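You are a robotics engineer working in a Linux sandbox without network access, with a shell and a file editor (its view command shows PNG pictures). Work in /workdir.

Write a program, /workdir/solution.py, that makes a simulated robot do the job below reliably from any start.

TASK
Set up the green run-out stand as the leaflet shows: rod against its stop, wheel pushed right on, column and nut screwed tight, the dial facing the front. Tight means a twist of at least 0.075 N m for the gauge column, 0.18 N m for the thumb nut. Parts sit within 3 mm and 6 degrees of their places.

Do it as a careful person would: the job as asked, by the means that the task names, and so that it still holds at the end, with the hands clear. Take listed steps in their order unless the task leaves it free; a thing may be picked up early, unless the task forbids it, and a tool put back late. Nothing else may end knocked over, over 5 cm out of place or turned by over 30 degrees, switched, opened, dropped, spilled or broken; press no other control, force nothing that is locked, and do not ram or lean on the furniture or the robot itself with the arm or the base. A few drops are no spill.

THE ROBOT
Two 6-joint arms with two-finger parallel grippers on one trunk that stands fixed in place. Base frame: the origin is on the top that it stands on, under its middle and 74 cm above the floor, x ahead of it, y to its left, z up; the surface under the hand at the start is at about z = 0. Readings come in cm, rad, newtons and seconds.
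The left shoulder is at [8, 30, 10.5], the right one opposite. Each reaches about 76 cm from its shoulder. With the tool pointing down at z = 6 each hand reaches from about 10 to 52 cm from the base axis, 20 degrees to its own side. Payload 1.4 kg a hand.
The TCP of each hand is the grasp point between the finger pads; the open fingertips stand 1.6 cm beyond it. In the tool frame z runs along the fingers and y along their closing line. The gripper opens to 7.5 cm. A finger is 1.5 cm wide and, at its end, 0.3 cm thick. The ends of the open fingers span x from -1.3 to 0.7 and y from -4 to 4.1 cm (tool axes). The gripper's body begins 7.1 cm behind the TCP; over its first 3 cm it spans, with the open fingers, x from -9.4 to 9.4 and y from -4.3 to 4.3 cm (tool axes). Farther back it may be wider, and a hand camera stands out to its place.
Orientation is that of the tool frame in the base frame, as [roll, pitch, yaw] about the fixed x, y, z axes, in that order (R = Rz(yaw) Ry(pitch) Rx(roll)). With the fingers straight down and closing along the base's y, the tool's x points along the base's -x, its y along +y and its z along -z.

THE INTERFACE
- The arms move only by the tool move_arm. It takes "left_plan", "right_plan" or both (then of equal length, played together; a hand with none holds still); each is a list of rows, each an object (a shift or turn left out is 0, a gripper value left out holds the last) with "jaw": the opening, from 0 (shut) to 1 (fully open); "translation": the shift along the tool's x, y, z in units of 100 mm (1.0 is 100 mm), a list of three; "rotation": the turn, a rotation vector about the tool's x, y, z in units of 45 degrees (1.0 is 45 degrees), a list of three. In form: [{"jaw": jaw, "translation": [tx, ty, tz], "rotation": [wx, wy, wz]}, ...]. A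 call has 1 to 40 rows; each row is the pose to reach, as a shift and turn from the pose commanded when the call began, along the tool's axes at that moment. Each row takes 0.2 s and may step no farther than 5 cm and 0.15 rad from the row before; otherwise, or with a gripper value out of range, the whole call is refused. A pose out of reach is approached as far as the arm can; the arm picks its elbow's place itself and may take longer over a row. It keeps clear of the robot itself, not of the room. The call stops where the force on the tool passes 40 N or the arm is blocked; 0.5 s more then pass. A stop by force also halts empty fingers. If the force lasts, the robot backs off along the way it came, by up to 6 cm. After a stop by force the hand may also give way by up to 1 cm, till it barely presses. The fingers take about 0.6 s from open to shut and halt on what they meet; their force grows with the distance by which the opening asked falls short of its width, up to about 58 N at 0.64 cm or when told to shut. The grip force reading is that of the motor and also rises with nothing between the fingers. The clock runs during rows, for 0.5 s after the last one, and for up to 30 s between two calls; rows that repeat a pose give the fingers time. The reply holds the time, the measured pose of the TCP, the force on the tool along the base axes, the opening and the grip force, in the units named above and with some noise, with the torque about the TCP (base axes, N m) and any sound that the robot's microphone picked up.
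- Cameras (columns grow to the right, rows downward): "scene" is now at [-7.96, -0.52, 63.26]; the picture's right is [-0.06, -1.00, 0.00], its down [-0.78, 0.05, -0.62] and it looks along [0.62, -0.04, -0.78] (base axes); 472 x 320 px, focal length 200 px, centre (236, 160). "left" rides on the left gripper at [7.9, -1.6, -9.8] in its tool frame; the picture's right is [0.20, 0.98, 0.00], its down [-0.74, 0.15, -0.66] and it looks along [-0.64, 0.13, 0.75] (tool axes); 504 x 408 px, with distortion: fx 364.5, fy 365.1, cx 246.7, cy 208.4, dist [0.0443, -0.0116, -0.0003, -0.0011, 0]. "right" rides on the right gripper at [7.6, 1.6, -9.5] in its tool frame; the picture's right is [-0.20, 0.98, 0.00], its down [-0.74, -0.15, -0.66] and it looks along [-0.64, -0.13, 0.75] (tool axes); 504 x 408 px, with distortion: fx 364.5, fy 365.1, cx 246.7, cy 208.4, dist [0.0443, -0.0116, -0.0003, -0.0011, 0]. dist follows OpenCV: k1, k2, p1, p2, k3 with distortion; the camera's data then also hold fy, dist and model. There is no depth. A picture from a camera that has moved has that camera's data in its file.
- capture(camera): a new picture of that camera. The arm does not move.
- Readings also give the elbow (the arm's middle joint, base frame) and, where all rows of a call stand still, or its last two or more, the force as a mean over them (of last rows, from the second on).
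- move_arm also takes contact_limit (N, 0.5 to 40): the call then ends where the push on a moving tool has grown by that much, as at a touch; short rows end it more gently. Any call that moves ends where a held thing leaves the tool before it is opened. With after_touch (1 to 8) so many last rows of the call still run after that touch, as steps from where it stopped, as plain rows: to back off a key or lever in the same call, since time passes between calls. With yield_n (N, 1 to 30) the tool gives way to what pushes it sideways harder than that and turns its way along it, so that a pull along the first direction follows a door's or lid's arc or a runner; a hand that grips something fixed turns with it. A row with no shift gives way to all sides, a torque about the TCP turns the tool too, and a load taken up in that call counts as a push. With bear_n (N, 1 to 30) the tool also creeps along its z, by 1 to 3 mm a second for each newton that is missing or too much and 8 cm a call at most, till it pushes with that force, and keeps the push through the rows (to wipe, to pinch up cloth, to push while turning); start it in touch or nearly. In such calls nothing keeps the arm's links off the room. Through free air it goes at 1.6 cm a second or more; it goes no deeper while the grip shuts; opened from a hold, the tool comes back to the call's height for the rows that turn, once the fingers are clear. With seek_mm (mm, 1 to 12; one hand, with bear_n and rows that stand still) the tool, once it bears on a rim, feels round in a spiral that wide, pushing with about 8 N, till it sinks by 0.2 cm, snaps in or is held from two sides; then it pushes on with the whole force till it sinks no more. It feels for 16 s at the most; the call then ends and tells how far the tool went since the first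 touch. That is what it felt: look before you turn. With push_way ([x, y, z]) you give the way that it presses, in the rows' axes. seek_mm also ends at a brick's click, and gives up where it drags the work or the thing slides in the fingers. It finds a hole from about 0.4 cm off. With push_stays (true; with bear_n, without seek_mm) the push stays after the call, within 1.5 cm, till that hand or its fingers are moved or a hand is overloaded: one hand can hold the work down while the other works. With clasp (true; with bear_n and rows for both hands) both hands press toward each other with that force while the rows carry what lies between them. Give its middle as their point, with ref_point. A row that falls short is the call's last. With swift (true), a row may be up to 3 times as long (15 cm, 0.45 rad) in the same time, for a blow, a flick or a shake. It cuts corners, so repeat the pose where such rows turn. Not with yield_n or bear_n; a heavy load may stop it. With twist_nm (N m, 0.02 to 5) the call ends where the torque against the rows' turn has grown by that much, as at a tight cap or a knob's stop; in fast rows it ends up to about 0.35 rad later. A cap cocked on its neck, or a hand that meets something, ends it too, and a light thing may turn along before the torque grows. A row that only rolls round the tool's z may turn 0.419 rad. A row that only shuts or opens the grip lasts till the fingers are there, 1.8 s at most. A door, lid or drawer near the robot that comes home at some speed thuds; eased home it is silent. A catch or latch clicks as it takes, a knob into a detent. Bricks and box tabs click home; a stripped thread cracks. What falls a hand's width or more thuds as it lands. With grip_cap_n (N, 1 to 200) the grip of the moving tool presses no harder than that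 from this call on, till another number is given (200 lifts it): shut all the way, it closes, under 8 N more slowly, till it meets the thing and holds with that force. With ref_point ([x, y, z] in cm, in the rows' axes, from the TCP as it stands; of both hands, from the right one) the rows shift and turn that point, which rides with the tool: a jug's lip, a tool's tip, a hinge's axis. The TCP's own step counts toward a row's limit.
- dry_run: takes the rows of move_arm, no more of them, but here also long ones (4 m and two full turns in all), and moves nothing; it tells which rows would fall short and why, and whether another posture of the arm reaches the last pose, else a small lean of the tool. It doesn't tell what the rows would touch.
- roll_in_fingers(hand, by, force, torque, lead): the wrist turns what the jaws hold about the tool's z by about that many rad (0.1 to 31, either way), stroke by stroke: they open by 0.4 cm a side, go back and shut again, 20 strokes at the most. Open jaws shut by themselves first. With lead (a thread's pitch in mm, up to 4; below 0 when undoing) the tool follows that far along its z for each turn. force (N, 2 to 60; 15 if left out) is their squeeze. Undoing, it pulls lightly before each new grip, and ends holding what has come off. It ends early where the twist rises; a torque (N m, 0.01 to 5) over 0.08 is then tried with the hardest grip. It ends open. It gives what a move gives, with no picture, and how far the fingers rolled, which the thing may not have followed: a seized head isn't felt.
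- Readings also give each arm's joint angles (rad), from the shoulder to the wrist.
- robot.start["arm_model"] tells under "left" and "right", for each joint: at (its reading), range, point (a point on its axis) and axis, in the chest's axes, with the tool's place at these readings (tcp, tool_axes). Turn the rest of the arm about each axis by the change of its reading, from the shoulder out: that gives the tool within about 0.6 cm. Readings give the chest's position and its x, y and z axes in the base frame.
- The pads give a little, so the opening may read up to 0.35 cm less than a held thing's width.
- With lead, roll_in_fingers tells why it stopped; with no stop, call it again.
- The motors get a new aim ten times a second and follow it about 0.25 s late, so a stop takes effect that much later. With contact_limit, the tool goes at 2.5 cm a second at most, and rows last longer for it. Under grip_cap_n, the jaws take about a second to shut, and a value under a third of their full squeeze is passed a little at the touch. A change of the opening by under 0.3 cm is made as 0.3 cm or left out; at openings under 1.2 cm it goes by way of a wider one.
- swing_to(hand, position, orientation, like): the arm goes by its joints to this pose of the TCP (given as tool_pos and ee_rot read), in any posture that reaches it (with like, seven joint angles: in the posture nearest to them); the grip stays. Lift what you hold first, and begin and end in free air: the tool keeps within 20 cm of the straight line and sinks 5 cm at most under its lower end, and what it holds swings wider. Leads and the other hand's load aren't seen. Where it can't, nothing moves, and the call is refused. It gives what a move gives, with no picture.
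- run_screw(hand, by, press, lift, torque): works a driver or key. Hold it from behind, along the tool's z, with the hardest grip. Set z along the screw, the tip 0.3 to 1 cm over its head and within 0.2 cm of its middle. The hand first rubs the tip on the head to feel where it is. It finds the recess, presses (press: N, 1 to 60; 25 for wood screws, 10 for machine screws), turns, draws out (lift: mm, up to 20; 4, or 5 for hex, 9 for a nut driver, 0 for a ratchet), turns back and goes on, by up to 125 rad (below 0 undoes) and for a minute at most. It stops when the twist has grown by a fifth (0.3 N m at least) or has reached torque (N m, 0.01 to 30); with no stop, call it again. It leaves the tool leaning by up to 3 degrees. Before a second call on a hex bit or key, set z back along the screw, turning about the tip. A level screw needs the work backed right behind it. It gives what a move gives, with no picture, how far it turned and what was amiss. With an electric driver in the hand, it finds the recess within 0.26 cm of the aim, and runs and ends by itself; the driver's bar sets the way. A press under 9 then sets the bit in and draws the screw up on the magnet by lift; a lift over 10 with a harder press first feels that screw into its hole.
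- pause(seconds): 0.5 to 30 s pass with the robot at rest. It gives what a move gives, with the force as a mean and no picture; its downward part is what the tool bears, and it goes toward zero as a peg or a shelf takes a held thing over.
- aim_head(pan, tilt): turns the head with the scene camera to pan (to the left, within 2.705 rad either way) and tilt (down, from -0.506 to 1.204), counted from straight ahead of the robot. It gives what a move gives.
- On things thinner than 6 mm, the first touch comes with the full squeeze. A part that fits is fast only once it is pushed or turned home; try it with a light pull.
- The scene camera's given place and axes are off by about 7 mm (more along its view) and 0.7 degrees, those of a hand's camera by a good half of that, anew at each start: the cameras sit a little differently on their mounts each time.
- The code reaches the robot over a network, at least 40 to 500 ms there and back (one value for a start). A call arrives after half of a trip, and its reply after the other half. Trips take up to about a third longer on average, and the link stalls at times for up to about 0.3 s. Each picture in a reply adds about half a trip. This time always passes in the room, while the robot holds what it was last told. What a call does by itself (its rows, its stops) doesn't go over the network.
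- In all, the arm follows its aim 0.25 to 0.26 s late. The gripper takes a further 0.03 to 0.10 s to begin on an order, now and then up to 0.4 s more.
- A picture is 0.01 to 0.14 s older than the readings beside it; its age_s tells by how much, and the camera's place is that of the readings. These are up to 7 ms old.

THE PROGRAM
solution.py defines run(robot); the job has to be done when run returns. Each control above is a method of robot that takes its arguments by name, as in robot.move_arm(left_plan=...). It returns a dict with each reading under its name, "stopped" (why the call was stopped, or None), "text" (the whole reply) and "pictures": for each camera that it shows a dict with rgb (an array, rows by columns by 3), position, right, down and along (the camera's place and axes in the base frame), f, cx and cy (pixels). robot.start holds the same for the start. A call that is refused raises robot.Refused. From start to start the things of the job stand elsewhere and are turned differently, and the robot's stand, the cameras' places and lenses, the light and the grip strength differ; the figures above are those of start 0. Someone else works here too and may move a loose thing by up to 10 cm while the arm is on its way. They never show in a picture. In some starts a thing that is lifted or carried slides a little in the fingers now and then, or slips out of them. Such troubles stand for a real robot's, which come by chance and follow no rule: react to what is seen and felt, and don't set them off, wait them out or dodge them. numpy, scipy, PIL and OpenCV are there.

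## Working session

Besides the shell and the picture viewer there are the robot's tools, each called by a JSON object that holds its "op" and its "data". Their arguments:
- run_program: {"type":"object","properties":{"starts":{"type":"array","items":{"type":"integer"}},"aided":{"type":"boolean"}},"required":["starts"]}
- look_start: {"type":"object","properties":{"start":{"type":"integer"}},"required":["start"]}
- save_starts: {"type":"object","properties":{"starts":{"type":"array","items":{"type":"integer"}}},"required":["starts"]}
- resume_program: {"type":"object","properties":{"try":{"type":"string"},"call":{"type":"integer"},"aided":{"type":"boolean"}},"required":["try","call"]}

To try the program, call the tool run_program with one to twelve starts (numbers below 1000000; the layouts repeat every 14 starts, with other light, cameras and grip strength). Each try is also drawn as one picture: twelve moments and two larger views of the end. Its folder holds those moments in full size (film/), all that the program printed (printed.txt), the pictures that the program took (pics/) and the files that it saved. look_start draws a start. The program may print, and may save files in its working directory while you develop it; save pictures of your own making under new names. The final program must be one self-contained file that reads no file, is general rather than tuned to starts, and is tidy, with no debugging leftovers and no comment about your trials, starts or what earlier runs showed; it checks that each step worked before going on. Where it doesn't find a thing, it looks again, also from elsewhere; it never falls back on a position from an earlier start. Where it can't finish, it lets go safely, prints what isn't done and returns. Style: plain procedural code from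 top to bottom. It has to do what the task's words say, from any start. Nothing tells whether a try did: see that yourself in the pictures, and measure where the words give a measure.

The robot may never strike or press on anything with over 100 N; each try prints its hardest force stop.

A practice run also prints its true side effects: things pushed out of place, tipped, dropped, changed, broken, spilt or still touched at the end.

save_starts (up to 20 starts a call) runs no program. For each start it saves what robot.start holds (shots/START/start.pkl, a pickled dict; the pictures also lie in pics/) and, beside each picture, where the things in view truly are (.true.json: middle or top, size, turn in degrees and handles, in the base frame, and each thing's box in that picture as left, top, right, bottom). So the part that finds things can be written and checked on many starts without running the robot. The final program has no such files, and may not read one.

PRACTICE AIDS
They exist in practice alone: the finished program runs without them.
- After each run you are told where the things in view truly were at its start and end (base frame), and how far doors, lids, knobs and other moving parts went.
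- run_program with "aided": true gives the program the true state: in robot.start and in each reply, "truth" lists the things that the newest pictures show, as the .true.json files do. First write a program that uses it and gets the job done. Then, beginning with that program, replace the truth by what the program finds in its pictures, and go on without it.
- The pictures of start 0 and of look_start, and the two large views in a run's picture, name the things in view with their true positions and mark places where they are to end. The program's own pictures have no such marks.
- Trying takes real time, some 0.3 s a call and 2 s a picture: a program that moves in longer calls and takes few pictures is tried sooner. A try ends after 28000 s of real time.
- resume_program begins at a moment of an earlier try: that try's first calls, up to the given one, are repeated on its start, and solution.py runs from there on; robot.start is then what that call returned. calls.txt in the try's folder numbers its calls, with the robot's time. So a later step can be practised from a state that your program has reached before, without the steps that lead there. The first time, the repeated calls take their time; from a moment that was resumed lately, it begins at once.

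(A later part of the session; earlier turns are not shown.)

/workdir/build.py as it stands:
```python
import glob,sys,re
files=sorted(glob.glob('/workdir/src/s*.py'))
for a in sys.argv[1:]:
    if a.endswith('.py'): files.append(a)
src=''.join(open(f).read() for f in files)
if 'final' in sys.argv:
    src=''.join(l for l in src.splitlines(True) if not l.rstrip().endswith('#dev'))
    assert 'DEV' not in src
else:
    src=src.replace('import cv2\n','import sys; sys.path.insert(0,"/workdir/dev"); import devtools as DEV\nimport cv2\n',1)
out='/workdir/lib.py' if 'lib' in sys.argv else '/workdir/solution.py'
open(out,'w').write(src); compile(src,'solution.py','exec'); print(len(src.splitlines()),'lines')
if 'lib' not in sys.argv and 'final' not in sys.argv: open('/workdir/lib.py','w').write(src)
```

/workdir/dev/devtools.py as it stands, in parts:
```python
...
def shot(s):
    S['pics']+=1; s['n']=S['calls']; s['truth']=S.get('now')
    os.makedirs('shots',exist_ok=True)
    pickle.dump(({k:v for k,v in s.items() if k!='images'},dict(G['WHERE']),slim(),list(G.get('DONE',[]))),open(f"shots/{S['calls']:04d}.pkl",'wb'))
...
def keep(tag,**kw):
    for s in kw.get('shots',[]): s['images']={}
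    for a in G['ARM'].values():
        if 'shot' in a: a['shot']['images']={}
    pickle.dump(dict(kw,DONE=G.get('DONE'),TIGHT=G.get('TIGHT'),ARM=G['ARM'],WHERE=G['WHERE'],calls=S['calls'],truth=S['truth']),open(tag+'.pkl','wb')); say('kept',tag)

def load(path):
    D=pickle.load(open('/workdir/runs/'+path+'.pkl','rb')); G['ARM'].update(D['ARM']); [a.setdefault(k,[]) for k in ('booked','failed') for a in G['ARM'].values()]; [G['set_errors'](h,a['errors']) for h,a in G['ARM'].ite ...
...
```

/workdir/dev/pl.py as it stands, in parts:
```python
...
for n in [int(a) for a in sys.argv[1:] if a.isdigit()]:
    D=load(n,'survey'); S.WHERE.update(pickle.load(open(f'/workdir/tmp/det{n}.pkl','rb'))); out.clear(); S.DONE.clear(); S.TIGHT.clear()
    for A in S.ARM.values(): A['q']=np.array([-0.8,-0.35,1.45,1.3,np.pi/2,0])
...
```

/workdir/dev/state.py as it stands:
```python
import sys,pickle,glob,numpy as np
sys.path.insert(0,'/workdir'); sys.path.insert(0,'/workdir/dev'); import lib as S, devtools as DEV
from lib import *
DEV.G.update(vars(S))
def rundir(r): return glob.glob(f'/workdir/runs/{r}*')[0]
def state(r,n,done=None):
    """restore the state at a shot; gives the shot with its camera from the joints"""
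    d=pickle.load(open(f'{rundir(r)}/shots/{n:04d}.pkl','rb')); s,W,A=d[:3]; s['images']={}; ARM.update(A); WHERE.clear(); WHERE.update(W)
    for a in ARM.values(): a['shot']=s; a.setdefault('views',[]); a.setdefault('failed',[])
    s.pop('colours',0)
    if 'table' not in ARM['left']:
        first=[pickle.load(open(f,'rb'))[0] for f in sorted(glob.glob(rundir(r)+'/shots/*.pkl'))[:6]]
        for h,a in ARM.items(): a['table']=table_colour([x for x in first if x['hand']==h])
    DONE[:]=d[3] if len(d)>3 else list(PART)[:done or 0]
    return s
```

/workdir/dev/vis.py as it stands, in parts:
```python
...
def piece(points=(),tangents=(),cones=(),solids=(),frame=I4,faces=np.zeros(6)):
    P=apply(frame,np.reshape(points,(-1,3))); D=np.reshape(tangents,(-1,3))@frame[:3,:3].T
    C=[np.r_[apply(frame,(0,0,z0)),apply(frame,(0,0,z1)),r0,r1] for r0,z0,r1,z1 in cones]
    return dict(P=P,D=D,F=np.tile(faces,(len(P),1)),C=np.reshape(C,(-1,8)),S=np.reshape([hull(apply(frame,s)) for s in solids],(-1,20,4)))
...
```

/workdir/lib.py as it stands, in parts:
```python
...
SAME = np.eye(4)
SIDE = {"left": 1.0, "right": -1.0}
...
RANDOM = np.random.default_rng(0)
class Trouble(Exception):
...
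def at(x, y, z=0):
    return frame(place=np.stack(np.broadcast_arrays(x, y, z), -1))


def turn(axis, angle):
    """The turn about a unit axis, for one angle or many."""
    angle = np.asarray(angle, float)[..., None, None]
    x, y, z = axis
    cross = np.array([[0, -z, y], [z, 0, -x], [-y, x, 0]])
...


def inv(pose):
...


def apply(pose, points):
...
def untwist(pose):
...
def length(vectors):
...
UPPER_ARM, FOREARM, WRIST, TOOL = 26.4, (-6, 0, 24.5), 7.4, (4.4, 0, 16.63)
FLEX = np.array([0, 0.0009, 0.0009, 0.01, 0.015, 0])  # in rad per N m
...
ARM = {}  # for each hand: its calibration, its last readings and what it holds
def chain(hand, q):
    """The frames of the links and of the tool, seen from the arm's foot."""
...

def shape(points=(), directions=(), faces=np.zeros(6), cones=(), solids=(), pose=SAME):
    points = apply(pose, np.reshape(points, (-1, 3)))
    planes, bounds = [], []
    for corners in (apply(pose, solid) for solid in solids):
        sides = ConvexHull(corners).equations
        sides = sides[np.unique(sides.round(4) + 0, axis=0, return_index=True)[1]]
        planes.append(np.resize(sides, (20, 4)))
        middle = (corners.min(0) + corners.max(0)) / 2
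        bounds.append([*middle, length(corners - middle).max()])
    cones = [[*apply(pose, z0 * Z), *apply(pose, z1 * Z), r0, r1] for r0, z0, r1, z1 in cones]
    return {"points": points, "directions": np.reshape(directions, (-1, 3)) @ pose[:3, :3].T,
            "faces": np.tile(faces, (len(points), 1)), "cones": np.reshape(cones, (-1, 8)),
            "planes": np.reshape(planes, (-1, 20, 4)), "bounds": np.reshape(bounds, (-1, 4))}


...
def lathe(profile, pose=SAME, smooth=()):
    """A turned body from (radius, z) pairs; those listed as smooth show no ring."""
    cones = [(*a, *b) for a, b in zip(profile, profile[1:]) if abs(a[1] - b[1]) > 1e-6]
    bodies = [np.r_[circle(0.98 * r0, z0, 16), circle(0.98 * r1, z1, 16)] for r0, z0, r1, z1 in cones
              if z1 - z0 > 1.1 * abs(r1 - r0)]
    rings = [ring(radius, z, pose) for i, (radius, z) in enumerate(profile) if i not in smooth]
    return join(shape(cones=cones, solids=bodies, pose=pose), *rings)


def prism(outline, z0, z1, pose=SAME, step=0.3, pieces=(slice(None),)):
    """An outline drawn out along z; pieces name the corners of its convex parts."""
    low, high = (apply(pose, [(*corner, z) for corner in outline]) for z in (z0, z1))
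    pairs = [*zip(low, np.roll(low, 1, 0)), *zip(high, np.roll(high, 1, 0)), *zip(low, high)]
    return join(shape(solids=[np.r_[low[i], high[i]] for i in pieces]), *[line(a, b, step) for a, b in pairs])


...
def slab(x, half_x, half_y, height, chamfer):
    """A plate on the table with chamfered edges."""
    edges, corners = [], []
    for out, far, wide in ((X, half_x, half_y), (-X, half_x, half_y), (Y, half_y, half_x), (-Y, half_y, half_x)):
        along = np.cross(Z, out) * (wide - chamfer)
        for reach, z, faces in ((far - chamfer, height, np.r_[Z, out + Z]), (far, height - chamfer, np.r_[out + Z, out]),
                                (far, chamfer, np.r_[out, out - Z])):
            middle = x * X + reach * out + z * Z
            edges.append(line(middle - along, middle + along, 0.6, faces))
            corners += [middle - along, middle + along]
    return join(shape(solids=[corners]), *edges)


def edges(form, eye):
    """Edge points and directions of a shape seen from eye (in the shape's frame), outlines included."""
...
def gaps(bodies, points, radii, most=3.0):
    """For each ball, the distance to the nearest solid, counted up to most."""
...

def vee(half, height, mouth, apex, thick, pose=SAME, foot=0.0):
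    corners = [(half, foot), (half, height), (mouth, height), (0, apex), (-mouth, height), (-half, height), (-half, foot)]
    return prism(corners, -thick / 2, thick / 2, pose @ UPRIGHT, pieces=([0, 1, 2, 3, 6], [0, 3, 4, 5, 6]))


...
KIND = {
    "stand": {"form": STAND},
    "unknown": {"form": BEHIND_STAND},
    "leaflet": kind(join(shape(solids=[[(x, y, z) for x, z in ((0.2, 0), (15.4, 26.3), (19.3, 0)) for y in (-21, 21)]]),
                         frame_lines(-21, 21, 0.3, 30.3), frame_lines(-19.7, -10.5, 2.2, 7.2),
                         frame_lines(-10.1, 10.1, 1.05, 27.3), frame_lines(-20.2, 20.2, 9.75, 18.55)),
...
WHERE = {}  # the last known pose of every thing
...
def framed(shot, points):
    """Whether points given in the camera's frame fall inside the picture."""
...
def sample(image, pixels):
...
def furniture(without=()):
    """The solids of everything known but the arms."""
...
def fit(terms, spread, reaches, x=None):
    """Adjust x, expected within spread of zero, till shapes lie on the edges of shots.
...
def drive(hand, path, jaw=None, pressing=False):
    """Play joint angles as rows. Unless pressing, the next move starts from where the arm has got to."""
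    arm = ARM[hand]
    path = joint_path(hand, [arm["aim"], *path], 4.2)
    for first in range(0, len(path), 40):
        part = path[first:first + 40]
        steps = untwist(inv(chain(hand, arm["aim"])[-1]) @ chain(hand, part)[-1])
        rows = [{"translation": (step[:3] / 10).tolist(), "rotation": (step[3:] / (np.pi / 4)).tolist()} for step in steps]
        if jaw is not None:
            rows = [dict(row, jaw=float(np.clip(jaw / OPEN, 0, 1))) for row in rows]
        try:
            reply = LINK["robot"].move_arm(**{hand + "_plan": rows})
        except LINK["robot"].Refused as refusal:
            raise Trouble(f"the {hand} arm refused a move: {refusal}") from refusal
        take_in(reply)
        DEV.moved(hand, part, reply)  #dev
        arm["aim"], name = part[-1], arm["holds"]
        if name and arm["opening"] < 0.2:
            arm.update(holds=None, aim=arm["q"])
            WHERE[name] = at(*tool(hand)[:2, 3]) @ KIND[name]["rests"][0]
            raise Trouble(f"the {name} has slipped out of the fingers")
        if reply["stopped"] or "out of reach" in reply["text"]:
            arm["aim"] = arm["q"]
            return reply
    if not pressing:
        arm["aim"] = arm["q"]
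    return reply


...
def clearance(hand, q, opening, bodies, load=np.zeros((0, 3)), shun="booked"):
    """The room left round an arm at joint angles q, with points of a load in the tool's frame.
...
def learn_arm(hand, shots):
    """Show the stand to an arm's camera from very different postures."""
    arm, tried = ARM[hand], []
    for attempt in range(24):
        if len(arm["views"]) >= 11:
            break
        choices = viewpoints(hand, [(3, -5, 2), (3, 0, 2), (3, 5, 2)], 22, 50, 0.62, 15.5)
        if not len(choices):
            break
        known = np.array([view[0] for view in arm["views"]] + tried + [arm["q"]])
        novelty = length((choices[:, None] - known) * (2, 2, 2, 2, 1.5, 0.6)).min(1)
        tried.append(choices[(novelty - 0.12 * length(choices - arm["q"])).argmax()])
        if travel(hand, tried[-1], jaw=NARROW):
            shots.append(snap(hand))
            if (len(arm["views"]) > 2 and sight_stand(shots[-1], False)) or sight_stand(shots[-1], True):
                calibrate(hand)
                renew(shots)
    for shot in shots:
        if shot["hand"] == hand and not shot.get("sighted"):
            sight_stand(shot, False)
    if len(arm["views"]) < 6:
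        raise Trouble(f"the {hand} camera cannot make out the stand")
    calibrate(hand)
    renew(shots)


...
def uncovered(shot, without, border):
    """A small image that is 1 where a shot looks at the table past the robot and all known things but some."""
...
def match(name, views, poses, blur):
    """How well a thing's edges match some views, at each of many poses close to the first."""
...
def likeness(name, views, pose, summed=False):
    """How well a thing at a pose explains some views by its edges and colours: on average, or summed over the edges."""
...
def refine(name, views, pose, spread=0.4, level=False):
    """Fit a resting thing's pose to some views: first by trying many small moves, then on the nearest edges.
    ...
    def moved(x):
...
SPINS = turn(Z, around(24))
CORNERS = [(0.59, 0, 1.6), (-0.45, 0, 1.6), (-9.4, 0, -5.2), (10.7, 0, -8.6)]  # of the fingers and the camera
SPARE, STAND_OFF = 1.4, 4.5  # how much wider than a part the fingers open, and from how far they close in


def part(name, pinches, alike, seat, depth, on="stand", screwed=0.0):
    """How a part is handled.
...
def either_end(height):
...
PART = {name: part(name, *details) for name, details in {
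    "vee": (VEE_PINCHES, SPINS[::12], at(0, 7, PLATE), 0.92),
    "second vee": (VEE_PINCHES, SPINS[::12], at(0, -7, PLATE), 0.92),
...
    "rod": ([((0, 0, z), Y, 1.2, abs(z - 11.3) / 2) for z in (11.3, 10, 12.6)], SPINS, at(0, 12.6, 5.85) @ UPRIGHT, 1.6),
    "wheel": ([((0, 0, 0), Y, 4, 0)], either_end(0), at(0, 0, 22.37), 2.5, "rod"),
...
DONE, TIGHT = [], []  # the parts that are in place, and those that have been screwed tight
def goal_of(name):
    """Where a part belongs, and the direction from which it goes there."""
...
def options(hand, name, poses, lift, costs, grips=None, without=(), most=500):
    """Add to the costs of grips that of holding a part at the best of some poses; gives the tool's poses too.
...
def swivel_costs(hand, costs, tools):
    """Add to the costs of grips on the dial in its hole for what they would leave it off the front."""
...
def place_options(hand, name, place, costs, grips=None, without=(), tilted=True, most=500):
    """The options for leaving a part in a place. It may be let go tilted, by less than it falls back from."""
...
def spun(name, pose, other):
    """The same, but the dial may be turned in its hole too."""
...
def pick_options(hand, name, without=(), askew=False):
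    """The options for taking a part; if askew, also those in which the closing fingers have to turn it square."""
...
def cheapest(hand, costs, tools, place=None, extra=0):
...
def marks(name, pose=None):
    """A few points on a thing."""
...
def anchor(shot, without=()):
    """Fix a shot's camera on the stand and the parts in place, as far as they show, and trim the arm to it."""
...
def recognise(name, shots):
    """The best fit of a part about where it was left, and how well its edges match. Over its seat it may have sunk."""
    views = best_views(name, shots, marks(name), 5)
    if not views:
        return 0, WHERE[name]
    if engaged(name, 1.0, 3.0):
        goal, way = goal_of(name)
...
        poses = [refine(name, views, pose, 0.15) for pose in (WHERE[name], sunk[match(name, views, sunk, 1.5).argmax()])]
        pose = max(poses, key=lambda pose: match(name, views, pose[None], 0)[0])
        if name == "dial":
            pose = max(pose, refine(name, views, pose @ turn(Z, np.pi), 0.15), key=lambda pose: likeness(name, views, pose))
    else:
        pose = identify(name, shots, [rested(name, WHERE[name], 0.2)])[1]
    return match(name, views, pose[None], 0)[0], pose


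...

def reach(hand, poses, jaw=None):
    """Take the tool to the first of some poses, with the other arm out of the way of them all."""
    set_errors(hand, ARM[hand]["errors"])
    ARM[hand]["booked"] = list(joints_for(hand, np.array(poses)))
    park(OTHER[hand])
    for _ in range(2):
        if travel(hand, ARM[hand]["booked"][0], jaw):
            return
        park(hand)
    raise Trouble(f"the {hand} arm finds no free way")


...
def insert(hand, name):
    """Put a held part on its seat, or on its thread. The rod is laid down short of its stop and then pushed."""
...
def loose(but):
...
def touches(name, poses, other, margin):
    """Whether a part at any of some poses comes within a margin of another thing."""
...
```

```bash
cd /workdir && export OMP_NUM_THREADS=1 OPENBLAS_NUM_THREADS=1; cat > tmp/e2.py <<'E'
import sys; sys.path.insert(0,'tmp'); from sub import sub
sub('s8b','''        goal = at(0, (WHERE[name] - goal)[1, 3] * (name == "rod")) @ spun(name, goal, WHERE[name])
        sunk = at(*np.outer(np.arange(0, PART[name]["depth"] + 2, 0.1), way).T) @ goal
''','''        play = np.outer(np.arange(0, 4, 0.1), -Y) if name == "rod" else np.outer(np.arange(0, PART[name]["depth"] + 2, 0.1), way)
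        sunk = at(*play.T) @ spun(name, goal, WHERE[name])
''')
sub('s8a','at(0, 13.35, 2.23)','at(0, 13.35, 2.3)')
E
python tmp/e2.py; python build.py lib; cat > tmp/t31.py <<'E'
import sys; sys.path[:0]=['/workdir','/workdir/dev']
from state import *
import lib as L, numpy as np, time
for run,a,b in (('046_start41',260,262),('046_start41',288,290),('046_start41',316,318),('044_start37',372,374)):
    s1=state(run,a); s2=state(run,b); shots=[anchor(s1,('rod',)),anchor(s2,('rod',))]
    T={t['name']:t['centre'] for t in s2['truth']}
    sc,p=recognise('rod',shots); print(run,b,WHERE['rod'][:3,3],'->',round(sc,2),p[:3,3],'true',T['test rod'][1]+3.5+12)
E
python tmp/t31.py | grep -v anchor
cat > dev/mc3.py <<'E'
import sys; args=sys.argv[1:]; sys.argv[1:]=[]
from pl import *
rng=np.random.default_rng(int(args[0])); order=list(S.PART); X,Y,Z=np.eye(3)
OLD=dict(S.PART); NEW={}
for name,pins in {'stop':[((0,0,0.7),Y,0.98,4),((0,0,2.55),Z,5.1,4)],'sleeve':[((0,0,2.5),Z,5.0,4)],'wheel':[((0,0,0),Z,1.8,4),((1.2,0,0),Z,1.8,4)]}.items():
    P=OLD[name]; NEW[name]=S.part(name,pins,P['alike'],P['seat'],P['depth'],P['on'])
tally={}
for n in range(14):
    D=load(n,'survey'); W0=pickle.load(open(f'/workdir/tmp/det{n}.pkl','rb'))
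    for A in S.ARM.values(): A['q']=np.array([-0.8,-0.35,1.45,1.3,np.pi/2,0]); A['failed']=[]
    for name in ('stop','wheel','sleeve','nut'):
        for k in range(6):
            S.WHERE.clear(); S.WHERE.update(W0); S.DONE[:]=[]
            for e in order[:order.index(name)]: S.WHERE[e]=S.goal_of(e)[0]; S.DONE.append(e)
            rest=S.KIND[name]['rests'][{'stop':2,'wheel':0,'sleeve':1,'nut':2}[name]]; rest=S.at(*-S.apply(rest,S.KIND[name]['middle'])[:2])@rest
            a=S.marks(name).mean(0)[:2]; yaw=rng.uniform(0,6.283); far=rng.uniform(3,25); fur=S.furniture((name,)); P=None; hit=False
            for d in np.arange(0,far,0.1):
                Q=S.at(*a)@S.turn(Z,yaw)@S.at(d,0)@rest
                if S.gaps(fur,S.apply(Q,S.KIND[name]['hull']),0).min()>0.02: P=Q
                elif P is not None: hit=True; break
            if P is None: continue
            S.WHERE[name]=P; without=[o for o in S.loose(name)]
            def best():
                return min(S.pick_options(h,name,without,True)[0].min() for h in S.SIDE)
            S.PART[name]=OLD[name]; old=best(); new=old
            if old==np.inf and name in NEW: S.PART[name]=NEW[name]; new=best(); S.PART[name]=OLD[name]
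            t=tally.setdefault(name,[0,0,0,0]); t[0]+=1; t[1]+=hit; t[2]+=old==np.inf; t[3]+=new==np.inf
            if old==np.inf:
                p=S.marks(name).mean(0); near=[o for o in S.WHERE if o!=name and S.touches(name,P,o,1)]
                print(n,name,p.round(1),'dist',round(min(S.length(p[:2]-A['base'][:2,3]) for A in S.ARM.values()),1),near,'new',round(new,1),flush=True)
print(tally)
E
cd dev && timeout 560 python mc3.py 0
```

```text
2141 lines
046_start41 262 [ 0.064 13.156  5.792] -> 0.69 [ 0.058 11.032  5.892] true 11.1
046_start41 290 [-0.134 13.485  5.818] -> 0.74 [ 0.023 11.266  5.814] true 11.3
046_start41 318 [-0.068 12.479  6.016] -> 0.74 [-0.058 12.442  5.853] true 12.5
044_start37 374 [ 0.003 10.355  5.852] -> 0.58 [ 0.074 12.634  5.794] true 10.5
0 sleeve [ 21.9 -13.5   1.5] dist 47.7 ['leaflet'] new 5.6
0 sleeve [ 14.6 -14.    1.5] dist 40.6 ['stand', 'dial'] new 5.5
0 nut [-19.1 -23.1   1.4] dist 5.8 [] new inf
1 sleeve [-22.  -25.6   1.5] dist 11.2 [] new 9.2
3 stop [ 34.6 -24.9   0.8] dist 58.7 [] new inf
3 stop [ 11.8 -17.5   0.8] dist 37.0 ['stand'] new 5.8
3 wheel [-18.4  27.3   2.1] dist 8.6 [] new 5.8
3 nut [-18.9 -19.7   1.4] dist 8.3 [] new inf
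4 stop [ 24.8 -35.1   0.8] dist 56.5 [] new inf
4 stop [ 29.2 -32.6   0.8] dist 59.1 [] new inf
4 stop [ 25.1 -35.5   0.8] dist 57.0 [] new inf
4 sleeve [ 22.6 -55.5   1.5] dist 67.5 [] new inf
4 sleeve [ 17.2 -57.6   1.5] dist 65.5 [] new 7.5
4 nut [-19.1 -13.3   1.4] dist 8.2 [] new inf
4 nut [-19.1 -12.2   1.4] dist 7.4 [] new inf
5 stop [ 23.1 -29.2   0.8] dist 48.7 ['leaflet', 'board'] new inf
6 stop [-16.2 -28.9   0.8] dist 8.0 [] new inf
8 nut [-22.5 -20.3   1.4] dist 11.4 [] new inf
8 nut [-19.1 -24.9   1.4] dist 8.4 [] new inf
9 stop [  2.1 -17.6   0.8] dist 27.9 ['stand'] new inf
9 stop [ 14.4 -34.2   0.8] dist 39.2 ['board', 'sleeve'] new inf
```

```bash
cd /workdir && cat > tmp/e3.py <<'E'
import sys; sys.path.insert(0,'tmp'); from sub import sub
sub('s8a','''    "stop": ([((0, 0, 3.2), Y, 1.58, 0), ((0, 0, 4.2), Y, 1.58, 0.2)], SPINS, at(0, 13.35, 2.3), 1.5),
''','''    "stop": ([((0, 0, 3.2), Y, 1.58, 0), ((0, 0, 4.2), Y, 1.58, 0.2), ((0, 0, 0.7), Y, 0.98, 5), ((0, 0, 2.55), Z, 5.1, 5)],
             SPINS, at(0, 13.35, 2.3), 1.5),
''')
sub('s8a','''[((0, 0, 0), Y, 4, 0)], either_end(0)''','''[((0, 0, 0), Y, 4, 0), ((0, 0, 0), Z, 1.8, 5)], either_end(0)''')
sub('s8a','''    "sleeve": ([((0, 0, 2.5), Y, 2.56, 0), ((0, 0, 3.9), Y, 2.56, 0.1), ((0, 0, 1.1), Y, 2.56, 0.1)],
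''','''    "sleeve": ([((0, 0, z), Y, 2.56, abs(z - 2.5) / 14) for z in (2.5, 3.9, 1.1)] + [((0, 0, 2.5), Z, 5, 5)],
''')
E
python tmp/e3.py; python -m black --version 2>&1 | head -1; grep -nE '^.{121,}$' src/s*.py | grep -v '#dev' | sed 's#src/##'
```

```text
python3.13: No module named black
s1_frames.py:141:    torques = [0 * wrist, forearm + 7.6 * np.sin(shoulder), forearm, wrist, -0.5 * np.cos(pitch) * np.cos(q[..., 4]), 0 * wrist]
s1_frames.py:168:    out = 2 + UPPER_ARM * np.sin(shoulder) + FOREARM[2] * np.sin(elbow) + FOREARM[0] * np.cos(elbow) + WRIST * np.sin(pitch)
s2_shapes.py:71:        for reach, z, faces in ((far - chamfer, height, np.r_[Z, out + Z]), (far, height - chamfer, np.r_[out + Z, out]),
s2_shapes.py:151:    return [(x, side * thick / 2, z, thick / 2) for x in np.linspace(x0 + thick / 2, x1 - thick / 2, count) for side in (1, -1)]
s3_parts.py:6:                     *[line((3.4 * a, 10 * b, PLATE), (3.4 * b, -10 * a, PLATE), 0.4) for a in (1, -1) for b in (1, -1)])
s3_parts.py:12:             *[join(ring(0.73, 2.25, at(x, y)), shape(solids=[np.r_[circle(0.6, PLATE, 6), circle(0.6, 2.8, 6)]], pose=at(x, y)))
s3_parts.py:23:    corners = [(half, foot), (half, height), (mouth, height), (0, apex), (-mouth, height), (-half, height), (-half, foot)]
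s3_parts.py:57:                    "green", (2.35, -15.1, 4.07), [("green", apply(turn(Y, 0.524), grid([0], [-11.5, -13, -17, -18.5], [5.5, 6.5])), 0 * Z)],
s3_parts.py:72:                [("black", grid([0], [0], [22, 22.5, 23, 23.5]), 0 * Z)], [UPRIGHT], step=0.4, twins=[at(0, 0, 24) @ FLIP], wobble=0.005),
s3_parts.py:75:    "column": kind(join(lathe([(1.3, 0), (1.3, 2.18), (0.6, 2.18), (0.6, 8.2), (0.38, 8.33), (0.38, 10.2)]), ring(0.4, 0)),
s3_parts.py:86:    "dial": kind(join(lathe([(2.43, -1), (2.6, -0.83), (2.6, 0.88)], FACE), ring(2.66, 1.02, FACE), lathe([(0.28, 2.6), (0.28, 3.4)], smooth=(0,)),
s3_parts.py:87:                      lathe([(0.15, -7.45), (0.15, -5.9), (0.39, -5.7), (0.39, -3.2), (0.7, -3.2), (0.7, -2.55)], smooth=(0, 1))),
s3_parts.py:88:                 "black", (0, 0, 0), [(colour, apply(FACE, circle(1.5, z, 8)), -z * X) for colour, z in (("black", -1), ("plain", -1), ("printed", 1))],
s3_parts.py:89:                 [FACE, inv(FACE), turn(X, 1.23), turn(X, -1.23)], twins=np.r_[turn(X, around(48)), turn(X, around(48)) @ turn(Z, np.pi)], wobble=0.3),
s4_vision.py:15:    """A shot's colour gradients (in units of its grain), edge directions, or hue, saturation and value against the table."""
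s4_vision.py:58:        masks["clutter"] = cv2.GaussianBlur(length(strong), (0, 0), 6) - length(cv2.GaussianBlur(strong, (0, 0), 6)) > 0.08
s4_vision.py:135:    gx, gy = (sum(sample(image, across + k * along) for k in (-1.5, 0, 1.5)) / 3 for image in filtered(shot, "gradient"))
s5_motion.py:44:        rows = [{"translation": (step[:3] / 10).tolist(), "rotation": (step[3:] / (np.pi / 4)).tolist()} for step in steps]
s5_motion.py:116:    rooms = [length(points - apply(links[i], ball[:3])[:, None]) - sizes - ball[3] - 0.7 for i in (0, 1) for ball in LINK_BALLS[i]]
s5_motion.py:130:        room = np.minimum(room, (length(centres[:, beyond:] - centres[:, ball, None]) - radii[beyond:]).min(1) - radii[ball] + 0.5)
s5_motion.py:150:        count = int(max(8 * length(moves[:, :3]).max(), 240 * length(moves[:, 3:]).max(), 30 * abs(end - start).max()) / step) + 1
s6_calibrate.py:4:ARM_SPREAD = np.array([2.5, 2.5, 1, 0.02, 0.02, 0.05, 0.05, 0.02, 0.02, 0.06, 0.06, 0.06, 0.05, 0.05, 0.3, 0.005, 0.005, 0.005])
s6_calibrate.py:47:    x, _, good, counts = fit(terms, [0.3, 0.3, 0.5] + [0.006] * 3, (5, 4, 3, 2, 2), np.r_[shifts[score.argmax()], 0, 0, 0])
s6_calibrate.py:91:            ARM[shot["hand"]]["views"].append((shot["arms"][shot["hand"]][0], shot["camera"], np.linalg.inv(np.linalg.cholesky(noise))))
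s7_find.py:16:    xs, ys = (np.arange(max(centre - reach, -limit), min(centre + reach, limit), 0.6) for centre, limit in zip(near, (42, 60)))
s7_find.py:19:    flat = ("unknown", name) + (() if thing["colour"] in ("clutter", "pale", "green") else ("stand", "cradle", "board", "arm"))
s7_find.py:24:        weight = sample(uncovered(shot, flat, 2 if thing["colour"] == "clutter" else 1), (pixels - 3) / 6) * framed(shot, local) * np.minimum(35 / length(local), 1) ** 3
s7_find.py:28:    surround = cv2.GaussianBlur(votes / (voters + 0.01), (0, 0), 8 * size) / (cv2.GaussianBlur(1.0 * (voters > 0), (0, 0), 8 * size) + 0.01)
s7_find.py:29:    heat = votes / (voters + 0.4) * (gaps(furniture((name, "unknown")), points, 0) > (1 if thing["colour"] == "clutter" else -0.3))
s7_find.py:79:    edge = np.dot(scores, counts) - 0.15 * sum(counts) if summed else np.dot(scores, counts) / (sum(counts) + 0.15 * len(thing["form"]["points"]))
s7_find.py:107:    terms = [(shot, thing["form"], lambda x, seen=inv(shot["camera"]): seen @ moved(x), bodies) for shot, bodies in views]
s7_find.py:109:    return moved(fit(terms, [shift, shift, *give * (0.2, 1, 1), 0.1], (5, 3, 2) if thing["wobble"] > 0.1 else (3, 2))[0])
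s7_find.py:142:        pose = max([pose] + [refine(name, views, twin) for twin in twins], key=lambda pose: likeness(name, views, pose, True))
s8a_plan.py:22:            for x, z, shallow in ((0, 1.3, 1.1), (-0.05, 1.15, 0.7), (-0.1, 0.95, 0.4), (-0.2, 0.55, 0.15), (-0.3, -0.1, 0)):
s8a_plan.py:42:    "stop": ([((0, 0, 3.2), Y, 1.58, 0), ((0, 0, 4.2), Y, 1.58, 0.2), ((0, 0, 0.7), Y, 0.98, 5), ((0, 0, 2.55), Z, 5.1, 5)],
s8a_plan.py:44:    "rod": ([((0, 0, z), Y, 1.2, abs(z - 11.3) / 2) for z in (11.3, 10, 12.6)], SPINS, at(0, 12.6, 5.85) @ UPRIGHT, 1.6),
s8a_plan.py:52:    "nut": ([((0, 0, 1.05), Y, 2.8, 0), ((0, 0, 0.72), Y, 2.8, 1), ((0, 0, 0.78), Z, 1.57, 0.5)], SPINS, at(7, 0, 10.8), 1.6, "stand", 0.18),
s8a_plan.py:53:    "dial": ([((0, 0, 0), apply(turn(X, angle), Y), 5.25, abs(angle) / 2) for angle in (-0.9, -0.68, -0.4, 0, 0.4, 0.68, 0.9)]
s8a_plan.py:55:             + [((0, 0, z), apply(turn(Z, angle), Y), 0.78, -z) for z in (-4, -5) for angle in (-1.3, -1, -0.26, 0, 0.26, 1, 1.3, 1.57)],
s8a_plan.py:83:    grip, pose, tools, free, postures = grip[keep], pose[keep], tools[keep], np.ones(keep.sum()), np.zeros((keep.sum(), 0, 6))
s8a_plan.py:89:    cost = costs[grip, pose] + 0.1 / free + 1.2 * (1 + tools[:, 2, 2]) + (length(tools[:, :2, 3] - ARM[hand]["base"][:2, 3]) / 58) ** 4
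s8a_plan.py:91:        cost += 1.5 * (length(tools[:, :3, 3] - failed[:3, 3]) < 12) * ((tools[:, :3, :3] * failed[:3, :3]).sum((1, 2)) > 2.85)
s8a_plan.py:96:            room = np.minimum(room, clearance(hand, postures[best, stage], jaws[grip[best]], bodies, shun="foot") + slack)
s8a_plan.py:122:        return options(hand, name, goal @ SPINS, lift, costs[:, None] + 0.6 * (turned + (turned > 0)), grips, without, 1200)
s8a_plan.py:145:STEADY = {"vee": (0, 1), "second vee": (0, 1), "stop": (0, 2), "rod": (0,), "wheel": (0, 1), "column": (0, 0, 1), "sleeve": (0,),
s8a_plan.py:160:    spots = np.r_[RANDOM.uniform((8, -18), (26, 18), (4 * count, 2)), RANDOM.uniform((8, -45), (40, 45), (6 * count, 2))]
s8a_plan.py:173:    shifts = RANDOM.uniform(0.2, 0.8, (10 * count, 1)) * (base + RANDOM.uniform((20, -20), (30, 20), (10 * count, 2)) - points[0, :2])
s8a_plan.py:247:        better = (more < totals) & (np.minimum(gaps(furniture((name, *without)), squared, 0), squared[..., 2]).min(1) > -0.4)
s8a_plan.py:274:        return min((cheapest(hand, swivel_costs(hand, *picks[hand]), picks[hand][1]) for hand in SIDE), key=lambda each: each["cost"])
s8a_plan.py:282:            after = min(options(hand, name, place @ alike, LIFT, seats[hand], None, without, 40)[0].min() for hand in SIDE)
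s8a_plan.py:284:            plans += [cheapest(hand, place_options(hand, name, place, totals, None, without, tilted, 40)[0], tools, place, after)
s8b_handle.py:76:        play = np.outer(np.arange(0, 4, 0.1), -Y) if name == "rod" else np.outer(np.arange(0, PART[name]["depth"] + 2, 0.1), way)
s8b_handle.py:78:        poses = [refine(name, views, pose, 0.15) for pose in (WHERE[name], sunk[match(name, views, sunk, 1.5).argmax()])]
s8b_handle.py:81:            pose = max(pose, refine(name, views, pose @ turn(Z, np.pi), 0.15), key=lambda pose: likeness(name, views, pose))
```

```bash
cd /workdir && cp -r src tmp/src_049 && cat > tmp/e4.py <<'E'
import sys,re; sys.path.insert(0,'tmp'); from sub import sub
sub('s1','''    torques = [0 * wrist, forearm + 7.6 * np.sin(shoulder), forearm, wrist, -0.5 * np.cos(pitch) * np.cos(q[..., 4]), 0 * wrist]
    return np.stack(torques, -1) * FLEX''','''    sideways = -0.5 * np.cos(pitch) * np.cos(q[..., 4])
    return np.stack([0 * wrist, forearm + 7.6 * np.sin(shoulder), forearm, wrist, sideways, 0 * wrist], -1) * FLEX''')
sub('s1','''    out = 2 + UPPER_ARM * np.sin(shoulder) + FOREARM[2] * np.sin(elbow) + FOREARM[0] * np.cos(elbow) + WRIST * np.sin(pitch)
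''','''    forearm = FOREARM[2] * np.sin(elbow) + FOREARM[0] * np.cos(elbow)
    out = 2 + UPPER_ARM * np.sin(shoulder) + forearm + WRIST * np.sin(pitch)
''')
sub('s2','''def shape(points=(), directions=(), faces=np.zeros(6), cones=(), solids=(), pose=SAME):''','''def shape(points=(), directions=(), faces=np.zeros(6), cones=(), hulls=(), pose=SAME):''')
sub('s2','''(apply(pose, solid) for solid in solids)''','''(apply(pose, hull) for hull in hulls)''')
sub('s2','''def prism(outline, z0''','''def prism(polygon, z0''')
sub('s2','''"""An outline drawn out along z''','''"""A polygon drawn out along z''')
sub('s2','''for corner in outline]''','''for corner in polygon]''')
sub('s2','''    edges, corners = [], []
''','''    lines, corners = [], []
''')
sub('s2','''        for reach, z, faces in ((far - chamfer, height, np.r_[Z, out + Z]), (far, height - chamfer, np.r_[out + Z, out]),
                                (far, chamfer, np.r_[out, out - Z])):
            middle = x * X + reach * out + z * Z
            edges.append(''','''        for inset, z, faces in ((chamfer, height, np.r_[Z, out + Z]), (0, height - chamfer, np.r_[out + Z, out]),
                                (0, chamfer, np.r_[out, out - Z])):
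            middle = x * X + (far - inset) * out + z * Z
            lines.append(''')
sub('s2','''corners]), *edges)''','''corners]), *lines)''')
sub('s2','''    return [(x, side * thick / 2, z, thick / 2) for x in np.linspace(x0 + thick / 2, x1 - thick / 2, count) for side in (1, -1)]''',
'''    radius = thick / 2
    return [(x, side * radius, z, radius) for x in np.linspace(x0 + radius, x1 - radius, count) for side in (1, -1)]''')
sub('s3','''def vee(half, height, mouth, apex, thick, pose=SAME, foot=0.0):
    corners = [(half, foot), (half, height), (mouth, height), (0, apex), (-mouth, height), (-half, height), (-half, foot)]''',
'''def vee(half, top, mouth, apex, thick, pose=SAME, bottom=0.0):
    corners = [(half, bottom), (half, top), (mouth, top), (0, apex), (-mouth, top), (-half, top), (-half, bottom)]''')
sub('s4','''    """A shot's colour gradients (in units of its grain), edge directions, or hue, saturation and value against the table."""''',
'''    """A shot's colour gradients in units of its grain, its hsv against the table, or its blurred edge directions."""''')
sub('s4','''        masks["clutter"] = cv2.GaussianBlur(length(strong), (0, 0), 6) - length(cv2.GaussianBlur(strong, (0, 0), 6)) > 0.08
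''','''        aligned = length(cv2.GaussianBlur(strong, (0, 0), 6))
        masks["clutter"] = cv2.GaussianBlur(length(strong), (0, 0), 6) - aligned > 0.08
''')
sub('s5','''        count = int(max(8 * length(moves[:, :3]).max(), 240 * length(moves[:, 3:]).max(), 30 * abs(end - start).max()) / step) + 1
        path += list(np.linspace(start, end, count + 1)[1:])''','''        far = max(8 * length(moves[:, :3]).max(), 240 * length(moves[:, 3:]).max(), 30 * abs(end - start).max())
        path += list(np.linspace(start, end, int(far / step) + 2)[1:])''')
sub('s5','''        room = np.minimum(room, (length(centres[:, beyond:] - centres[:, ball, None]) - radii[beyond:]).min(1) - radii[ball] + 0.5)
''','''        apart = length(centres[:, beyond:] - centres[:, ball, None]) - radii[beyond:]
        room = np.minimum(room, apart.min(1) - radii[ball] + 0.5)
''')
sub('s5','''        part = path[first:first + 40]
        steps = untwist(inv(chain(hand, arm["aim"])[-1]) @ chain(hand, part)[-1])''','''        piece = path[first:first + 40]
        steps = untwist(inv(chain(hand, arm["aim"])[-1]) @ chain(hand, piece)[-1])''')
sub('s5','DEV.moved(hand, part,','DEV.moved(hand, piece,'); sub('s5','= part[-1], arm','= piece[-1], arm')
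sub('s6','''    x, _, good, counts = fit(terms, [0.3, 0.3, 0.5] + [0.006] * 3, (5, 4, 3, 2, 2), np.r_[shifts[score.argmax()], 0, 0, 0])''',
'''    start = np.r_[shifts[score.argmax()], 0, 0, 0]
    x, _, good, counts = fit(terms, [0.3, 0.3, 0.5] + [0.006] * 3, (5, 4, 3, 2, 2), start)''')
sub('s6','''            ARM[shot["hand"]]["views"].append((shot["arms"][shot["hand"]][0], shot["camera"], np.linalg.inv(np.linalg.cholesky(noise))))''',
'''            hand, scale = shot["hand"], np.linalg.inv(np.linalg.cholesky(noise))
            ARM[hand]["views"].append((shot["arms"][hand][0], shot["camera"], scale))''')
sub('s6','for attempt in range(24)','for _ in range(24)')
sub('s6','''ARM_SPREAD = np.array([2.5, 2.5, 1, 0.02, 0.02, 0.05, 0.05, 0.02, 0.02, 0.06, 0.06, 0.06, 0.05, 0.05, 0.3, 0.005, 0.005, 0.005])''',
'''ARM_SPREAD = np.array([2.5, 2.5, 1, 0.02, 0.02, 0.05,
                       0.05, 0.02, 0.02, 0.06, 0.06, 0.06,
                       0.05, 0.05, 0.3, 0.005, 0.005, 0.005])''')
sub('s7','''    flat = ("unknown", name) + (() if thing["colour"] in ("clutter", "pale", "green") else ("stand", "cradle", "board", "arm"))
''','''    colourless = thing["colour"] == "clutter"
    supports = () if thing["colour"] in ("clutter", "pale", "green") else ("stand", "cradle", "board", "arm")
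''')
sub('s7','''        weight = sample(uncovered(shot, flat, 2 if thing["colour"] == "clutter" else 1), (pixels - 3) / 6) * framed(shot, local) * np.minimum(35 / length(local), 1) ** 3
''','''        bare = sample(uncovered(shot, ("unknown", name, *supports), 2 if colourless else 1), (pixels - 3) / 6)
        weight = bare * framed(shot, local) * np.minimum(35 / length(local), 1) ** 3
''')
sub('s7','''    surround = cv2.GaussianBlur(votes / (voters + 0.01), (0, 0), 8 * size) / (cv2.GaussianBlur(1.0 * (voters > 0), (0, 0), 8 * size) + 0.01)
    heat = votes / (voters + 0.4) * (gaps(furniture((name, "unknown")), points, 0) > (1 if thing["colour"] == "clutter" else -0.3))
''','''    covered = cv2.GaussianBlur(1.0 * (voters > 0), (0, 0), 8 * size) + 0.01
    surround = cv2.GaussianBlur(votes / (voters + 0.01), (0, 0), 8 * size) / covered
    heat = votes / (voters + 0.4) * (gaps(furniture((name, "unknown")), points, 0) > (1 if colourless else -0.3))
''')
sub('s7','''    edge = np.dot(scores, counts) - 0.15 * sum(counts) if summed else np.dot(scores, counts) / (sum(counts) + 0.15 * len(thing["form"]["points"]))
''','''    edge = np.dot(scores, counts)
    edge = edge - 0.15 * sum(counts) if summed else edge / (sum(counts) + 0.15 * len(thing["form"]["points"]))
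''')
sub('s7','''    return moved(fit(terms, [shift, shift, *give * (0.2, 1, 1), 0.1], (5, 3, 2) if thing["wobble"] > 0.1 else (3, 2))[0])''',
'''    reaches = (5, 3, 2) if thing["wobble"] > 0.1 else (3, 2)
    return moved(fit(terms, [shift, shift, *give * (0.2, 1, 1), 0.1], reaches)[0])''')
sub('s7','''        pose = max([pose] + [refine(name, views, twin) for twin in twins], key=lambda pose: likeness(name, views, pose, True))''',
'''        rivals = [pose] + [refine(name, views, twin) for twin in twins]
        pose = max(rivals, key=lambda pose: likeness(name, views, pose, True))''')
sub('s8a','''            for x, z, shallow in ((0, 1.3, 1.1), (-0.05, 1.15, 0.7), (-0.1, 0.95, 0.4), (-0.2, 0.55, 0.15), (-0.3, -0.1, 0)):''','''            for x, z, shallow in BITES:''')
sub('s8a','''SPARE, STAND_OFF =''','''# Where on the pads a part may be pinched (x, z), and what that costs.
BITES = [(0, 1.3, 1.1), (-0.05, 1.15, 0.7), (-0.1, 0.95, 0.4), (-0.2, 0.55, 0.15), (-0.3, -0.1, 0)]
SPARE, STAND_OFF =''')
sub('s8a','''    grip, pose, tools, free, postures = grip[keep], pose[keep], tools[keep], np.ones(keep.sum()), np.zeros((keep.sum(), 0, 6))
''','''    grip, pose, tools = grip[keep], pose[keep], tools[keep]
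    free, postures = np.ones(len(grip)), np.zeros((len(grip), 0, 6))
''')
sub('s8a','''    cost = costs[grip, pose] + 0.1 / free + 1.2 * (1 + tools[:, 2, 2]) + (length(tools[:, :2, 3] - ARM[hand]["base"][:2, 3]) / 58) ** 4
''','''    stretch = length(tools[:, :2, 3] - ARM[hand]["base"][:2, 3]) / 58
    cost = costs[grip, pose] + 0.1 / free + 1.2 * (1 + tools[:, 2, 2]) + stretch ** 4
''')
sub('s8a','''        cost += 1.5 * (length(tools[:, :3, 3] - failed[:3, 3]) < 12) * ((tools[:, :3, :3] * failed[:3, :3]).sum((1, 2)) > 2.85)
''','''        parallel = (tools[:, :3, :3] * failed[:3, :3]).sum((1, 2)) > 2.85
        cost += 1.5 * (length(tools[:, :3, 3] - failed[:3, 3]) < 12) * parallel
''')
sub('s8a','''            room = np.minimum(room, clearance(hand, postures[best, stage], jaws[grip[best]], bodies, shun="foot") + slack)
''','''            left = clearance(hand, postures[best, stage], jaws[grip[best]], bodies, shun="foot")
            room = np.minimum(room, left + slack)
''')
sub('s8a','''        return options(hand, name, goal @ SPINS, lift, costs[:, None] + 0.6 * (turned + (turned > 0)), grips, without, 1200)
''','''        costs = costs[:, None] + 0.6 * (turned + (turned > 0))
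        return options(hand, name, goal @ SPINS, lift, costs, grips, without, 1200)
''')
sub('s8a','''STEADY = {"vee": (0, 1), "second vee": (0, 1), "stop": (0, 2), "rod": (0,), "wheel": (0, 1), "column": (0, 0, 1), "sleeve": (0,),
          "arm": (0, 1), "nut": (0, 0, 2), "dial": (0, 0, 1, 1, 2, 3)}  # the rests in which a part may be left
LIFT = 2.3 * Z
PITCH = 0.125
''','''# The rests in which a part may be left.
STEADY = {"vee": (0, 1), "second vee": (0, 1), "stop": (0, 2), "rod": (0,), "wheel": (0, 1), "column": (0, 0, 1),
          "sleeve": (0,), "arm": (0, 1), "nut": (0, 0, 2), "dial": (0, 0, 1, 1, 2, 3)}
''')
sub('s8a','''and from how far they close in
''','''and from how far they close in
LIFT = 2.3 * Z
PITCH = 0.125  # of both threads
''')
sub('s8a','''    shifts = RANDOM.uniform(0.2, 0.8, (10 * count, 1)) * (base + RANDOM.uniform((20, -20), (30, 20), (10 * count, 2)) - points[0, :2])
''','''    shares = RANDOM.uniform(0.2, 0.8, (10 * count, 1))
    shifts = shares * (base + RANDOM.uniform((20, -20), (30, 20), (10 * count, 2)) - points[0, :2])
''')
sub('s8a','''        better = (more < totals) & (np.minimum(gaps(furniture((name, *without)), squared, 0), squared[..., 2]).min(1) > -0.4)
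''','''        room = np.minimum(gaps(furniture((name, *without)), squared, 0), squared[..., 2]).min(1)
        better = (more < totals) & (room > -0.4)
''')
sub('s8a','''        return min((cheapest(hand, swivel_costs(hand, *picks[hand]), picks[hand][1]) for hand in SIDE), key=lambda each: each["cost"])
''','''        plans = [cheapest(hand, swivel_costs(hand, *picks[hand]), picks[hand][1]) for hand in SIDE]
        return min(plans, key=lambda each: each["cost"])
''')
sub('s8a','''            plans += [cheapest(hand, place_options(hand, name, place, totals, None, without, tilted, 40)[0], tools, place, after)
                      for hand, (totals, tools) in picks.items()]
''','''            for hand, (totals, tools) in picks.items():
                placed = place_options(hand, name, place, totals, None, without, tilted, 40)[0]
                plans.append(cheapest(hand, placed, tools, place, after))
''')
sub('s8b','''        play = np.outer(np.arange(0, 4, 0.1), -Y) if name == "rod" else np.outer(np.arange(0, PART[name]["depth"] + 2, 0.1), way)
        sunk = at(*play.T) @ spun(name, goal, WHERE[name])
        poses = [refine(name, views, pose, 0.15) for pose in (WHERE[name], sunk[match(name, views, sunk, 1.5).argmax()])]
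''','''        way, play = (-Y, 4) if name == "rod" else (way, PART[name]["depth"] + 2)
        slid = at(*np.outer(np.arange(0, play, 0.1), way).T) @ spun(name, goal, WHERE[name])
        likeliest = slid[match(name, views, slid, 1.5).argmax()]
        poses = [refine(name, views, pose, 0.15) for pose in (WHERE[name], likeliest)]
''')
sub('s8b','Over its seat it may have sunk.','On its seat it may have slid.')
sub('s8b','''            pose = max(pose, refine(name, views, pose @ turn(Z, np.pi), 0.15), key=lambda pose: likeness(name, views, pose))
''','''            turned = refine(name, views, pose @ turn(Z, np.pi), 0.15)
            pose = max(pose, turned, key=lambda pose: likeness(name, views, pose))
''')
sub('s8b','def reach(hand','def go_to(hand')
import glob
for f in glob.glob('src/s*.py'):
    s=open(f).read(); s=s.replace('solids=[','hulls=[').replace('solids=bodies','hulls=bodies'); s=re.sub(r'(?<![\w.])reach\(hand','go_to(hand',s); open(f,'w').write(s)
E
python tmp/e4.py; grep -nE '^.{121,}$' src/s*.py | grep -v '#dev' | cut -c5-
```

```text
s3_parts.py:6:                     *[line((3.4 * a, 10 * b, PLATE), (3.4 * b, -10 * a, PLATE), 0.4) for a in (1, -1) for b in (1, -1)])
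s3_parts.py:12:             *[join(ring(0.73, 2.25, at(x, y)), shape(hulls=[np.r_[circle(0.6, PLATE, 6), circle(0.6, 2.8, 6)]], pose=at(x, y)))
s3_parts.py:57:                    "green", (2.35, -15.1, 4.07), [("green", apply(turn(Y, 0.524), grid([0], [-11.5, -13, -17, -18.5], [5.5, 6.5])), 0 * Z)],
s3_parts.py:72:                [("black", grid([0], [0], [22, 22.5, 23, 23.5]), 0 * Z)], [UPRIGHT], step=0.4, twins=[at(0, 0, 24) @ FLIP], wobble=0.005),
s3_parts.py:75:    "column": kind(join(lathe([(1.3, 0), (1.3, 2.18), (0.6, 2.18), (0.6, 8.2), (0.38, 8.33), (0.38, 10.2)]), ring(0.4, 0)),
s3_parts.py:86:    "dial": kind(join(lathe([(2.43, -1), (2.6, -0.83), (2.6, 0.88)], FACE), ring(2.66, 1.02, FACE), lathe([(0.28, 2.6), (0.28, 3.4)], smooth=(0,)),
s3_parts.py:87:                      lathe([(0.15, -7.45), (0.15, -5.9), (0.39, -5.7), (0.39, -3.2), (0.7, -3.2), (0.7, -2.55)], smooth=(0, 1))),
s3_parts.py:88:                 "black", (0, 0, 0), [(colour, apply(FACE, circle(1.5, z, 8)), -z * X) for colour, z in (("black", -1), ("plain", -1), ("printed", 1))],
s3_parts.py:89:                 [FACE, inv(FACE), turn(X, 1.23), turn(X, -1.23)], twins=np.r_[turn(X, around(48)), turn(X, around(48)) @ turn(Z, np.pi)], wobble=0.3),
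s4_vision.py:136:    gx, gy = (sum(sample(image, across + k * along) for k in (-1.5, 0, 1.5)) / 3 for image in filtered(shot, "gradient"))
s5_motion.py:44:        rows = [{"translation": (step[:3] / 10).tolist(), "rotation": (step[3:] / (np.pi / 4)).tolist()} for step in steps]
s5_motion.py:116:    rooms = [length(points - apply(links[i], ball[:3])[:, None]) - sizes - ball[3] - 0.7 for i in (0, 1) for ball in LINK_BALLS[i]]
s7_find.py:16:    xs, ys = (np.arange(max(centre - reach, -limit), min(centre + reach, limit), 0.6) for centre, limit in zip(near, (42, 60)))
s7_find.py:111:    terms = [(shot, thing["form"], lambda x, seen=inv(shot["camera"]): seen @ moved(x), bodies) for shot, bodies in views]
s8a_plan.py:46:    "stop": ([((0, 0, 3.2), Y, 1.58, 0), ((0, 0, 4.2), Y, 1.58, 0.2), ((0, 0, 0.7), Y, 0.98, 5), ((0, 0, 2.55), Z, 5.1, 5)],
s8a_plan.py:48:    "rod": ([((0, 0, z), Y, 1.2, abs(z - 11.3) / 2) for z in (11.3, 10, 12.6)], SPINS, at(0, 12.6, 5.85) @ UPRIGHT, 1.6),
s8a_plan.py:56:    "nut": ([((0, 0, 1.05), Y, 2.8, 0), ((0, 0, 0.72), Y, 2.8, 1), ((0, 0, 0.78), Z, 1.57, 0.5)], SPINS, at(7, 0, 10.8), 1.6, "stand", 0.18),
s8a_plan.py:57:    "dial": ([((0, 0, 0), apply(turn(X, angle), Y), 5.25, abs(angle) / 2) for angle in (-0.9, -0.68, -0.4, 0, 0.4, 0.68, 0.9)]
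s8a_plan.py:59:             + [((0, 0, z), apply(turn(Z, angle), Y), 0.78, -z) for z in (-4, -5) for angle in (-1.3, -1, -0.26, 0, 0.26, 1, 1.3, 1.57)],
s8a_plan.py:168:    spots = np.r_[RANDOM.uniform((8, -18), (26, 18), (4 * count, 2)), RANDOM.uniform((8, -45), (40, 45), (6 * count, 2))]
s8a_plan.py:293:            after = min(options(hand, name, place @ alike, LIFT, seats[hand], None, without, 40)[0].min() for hand in SIDE)
```

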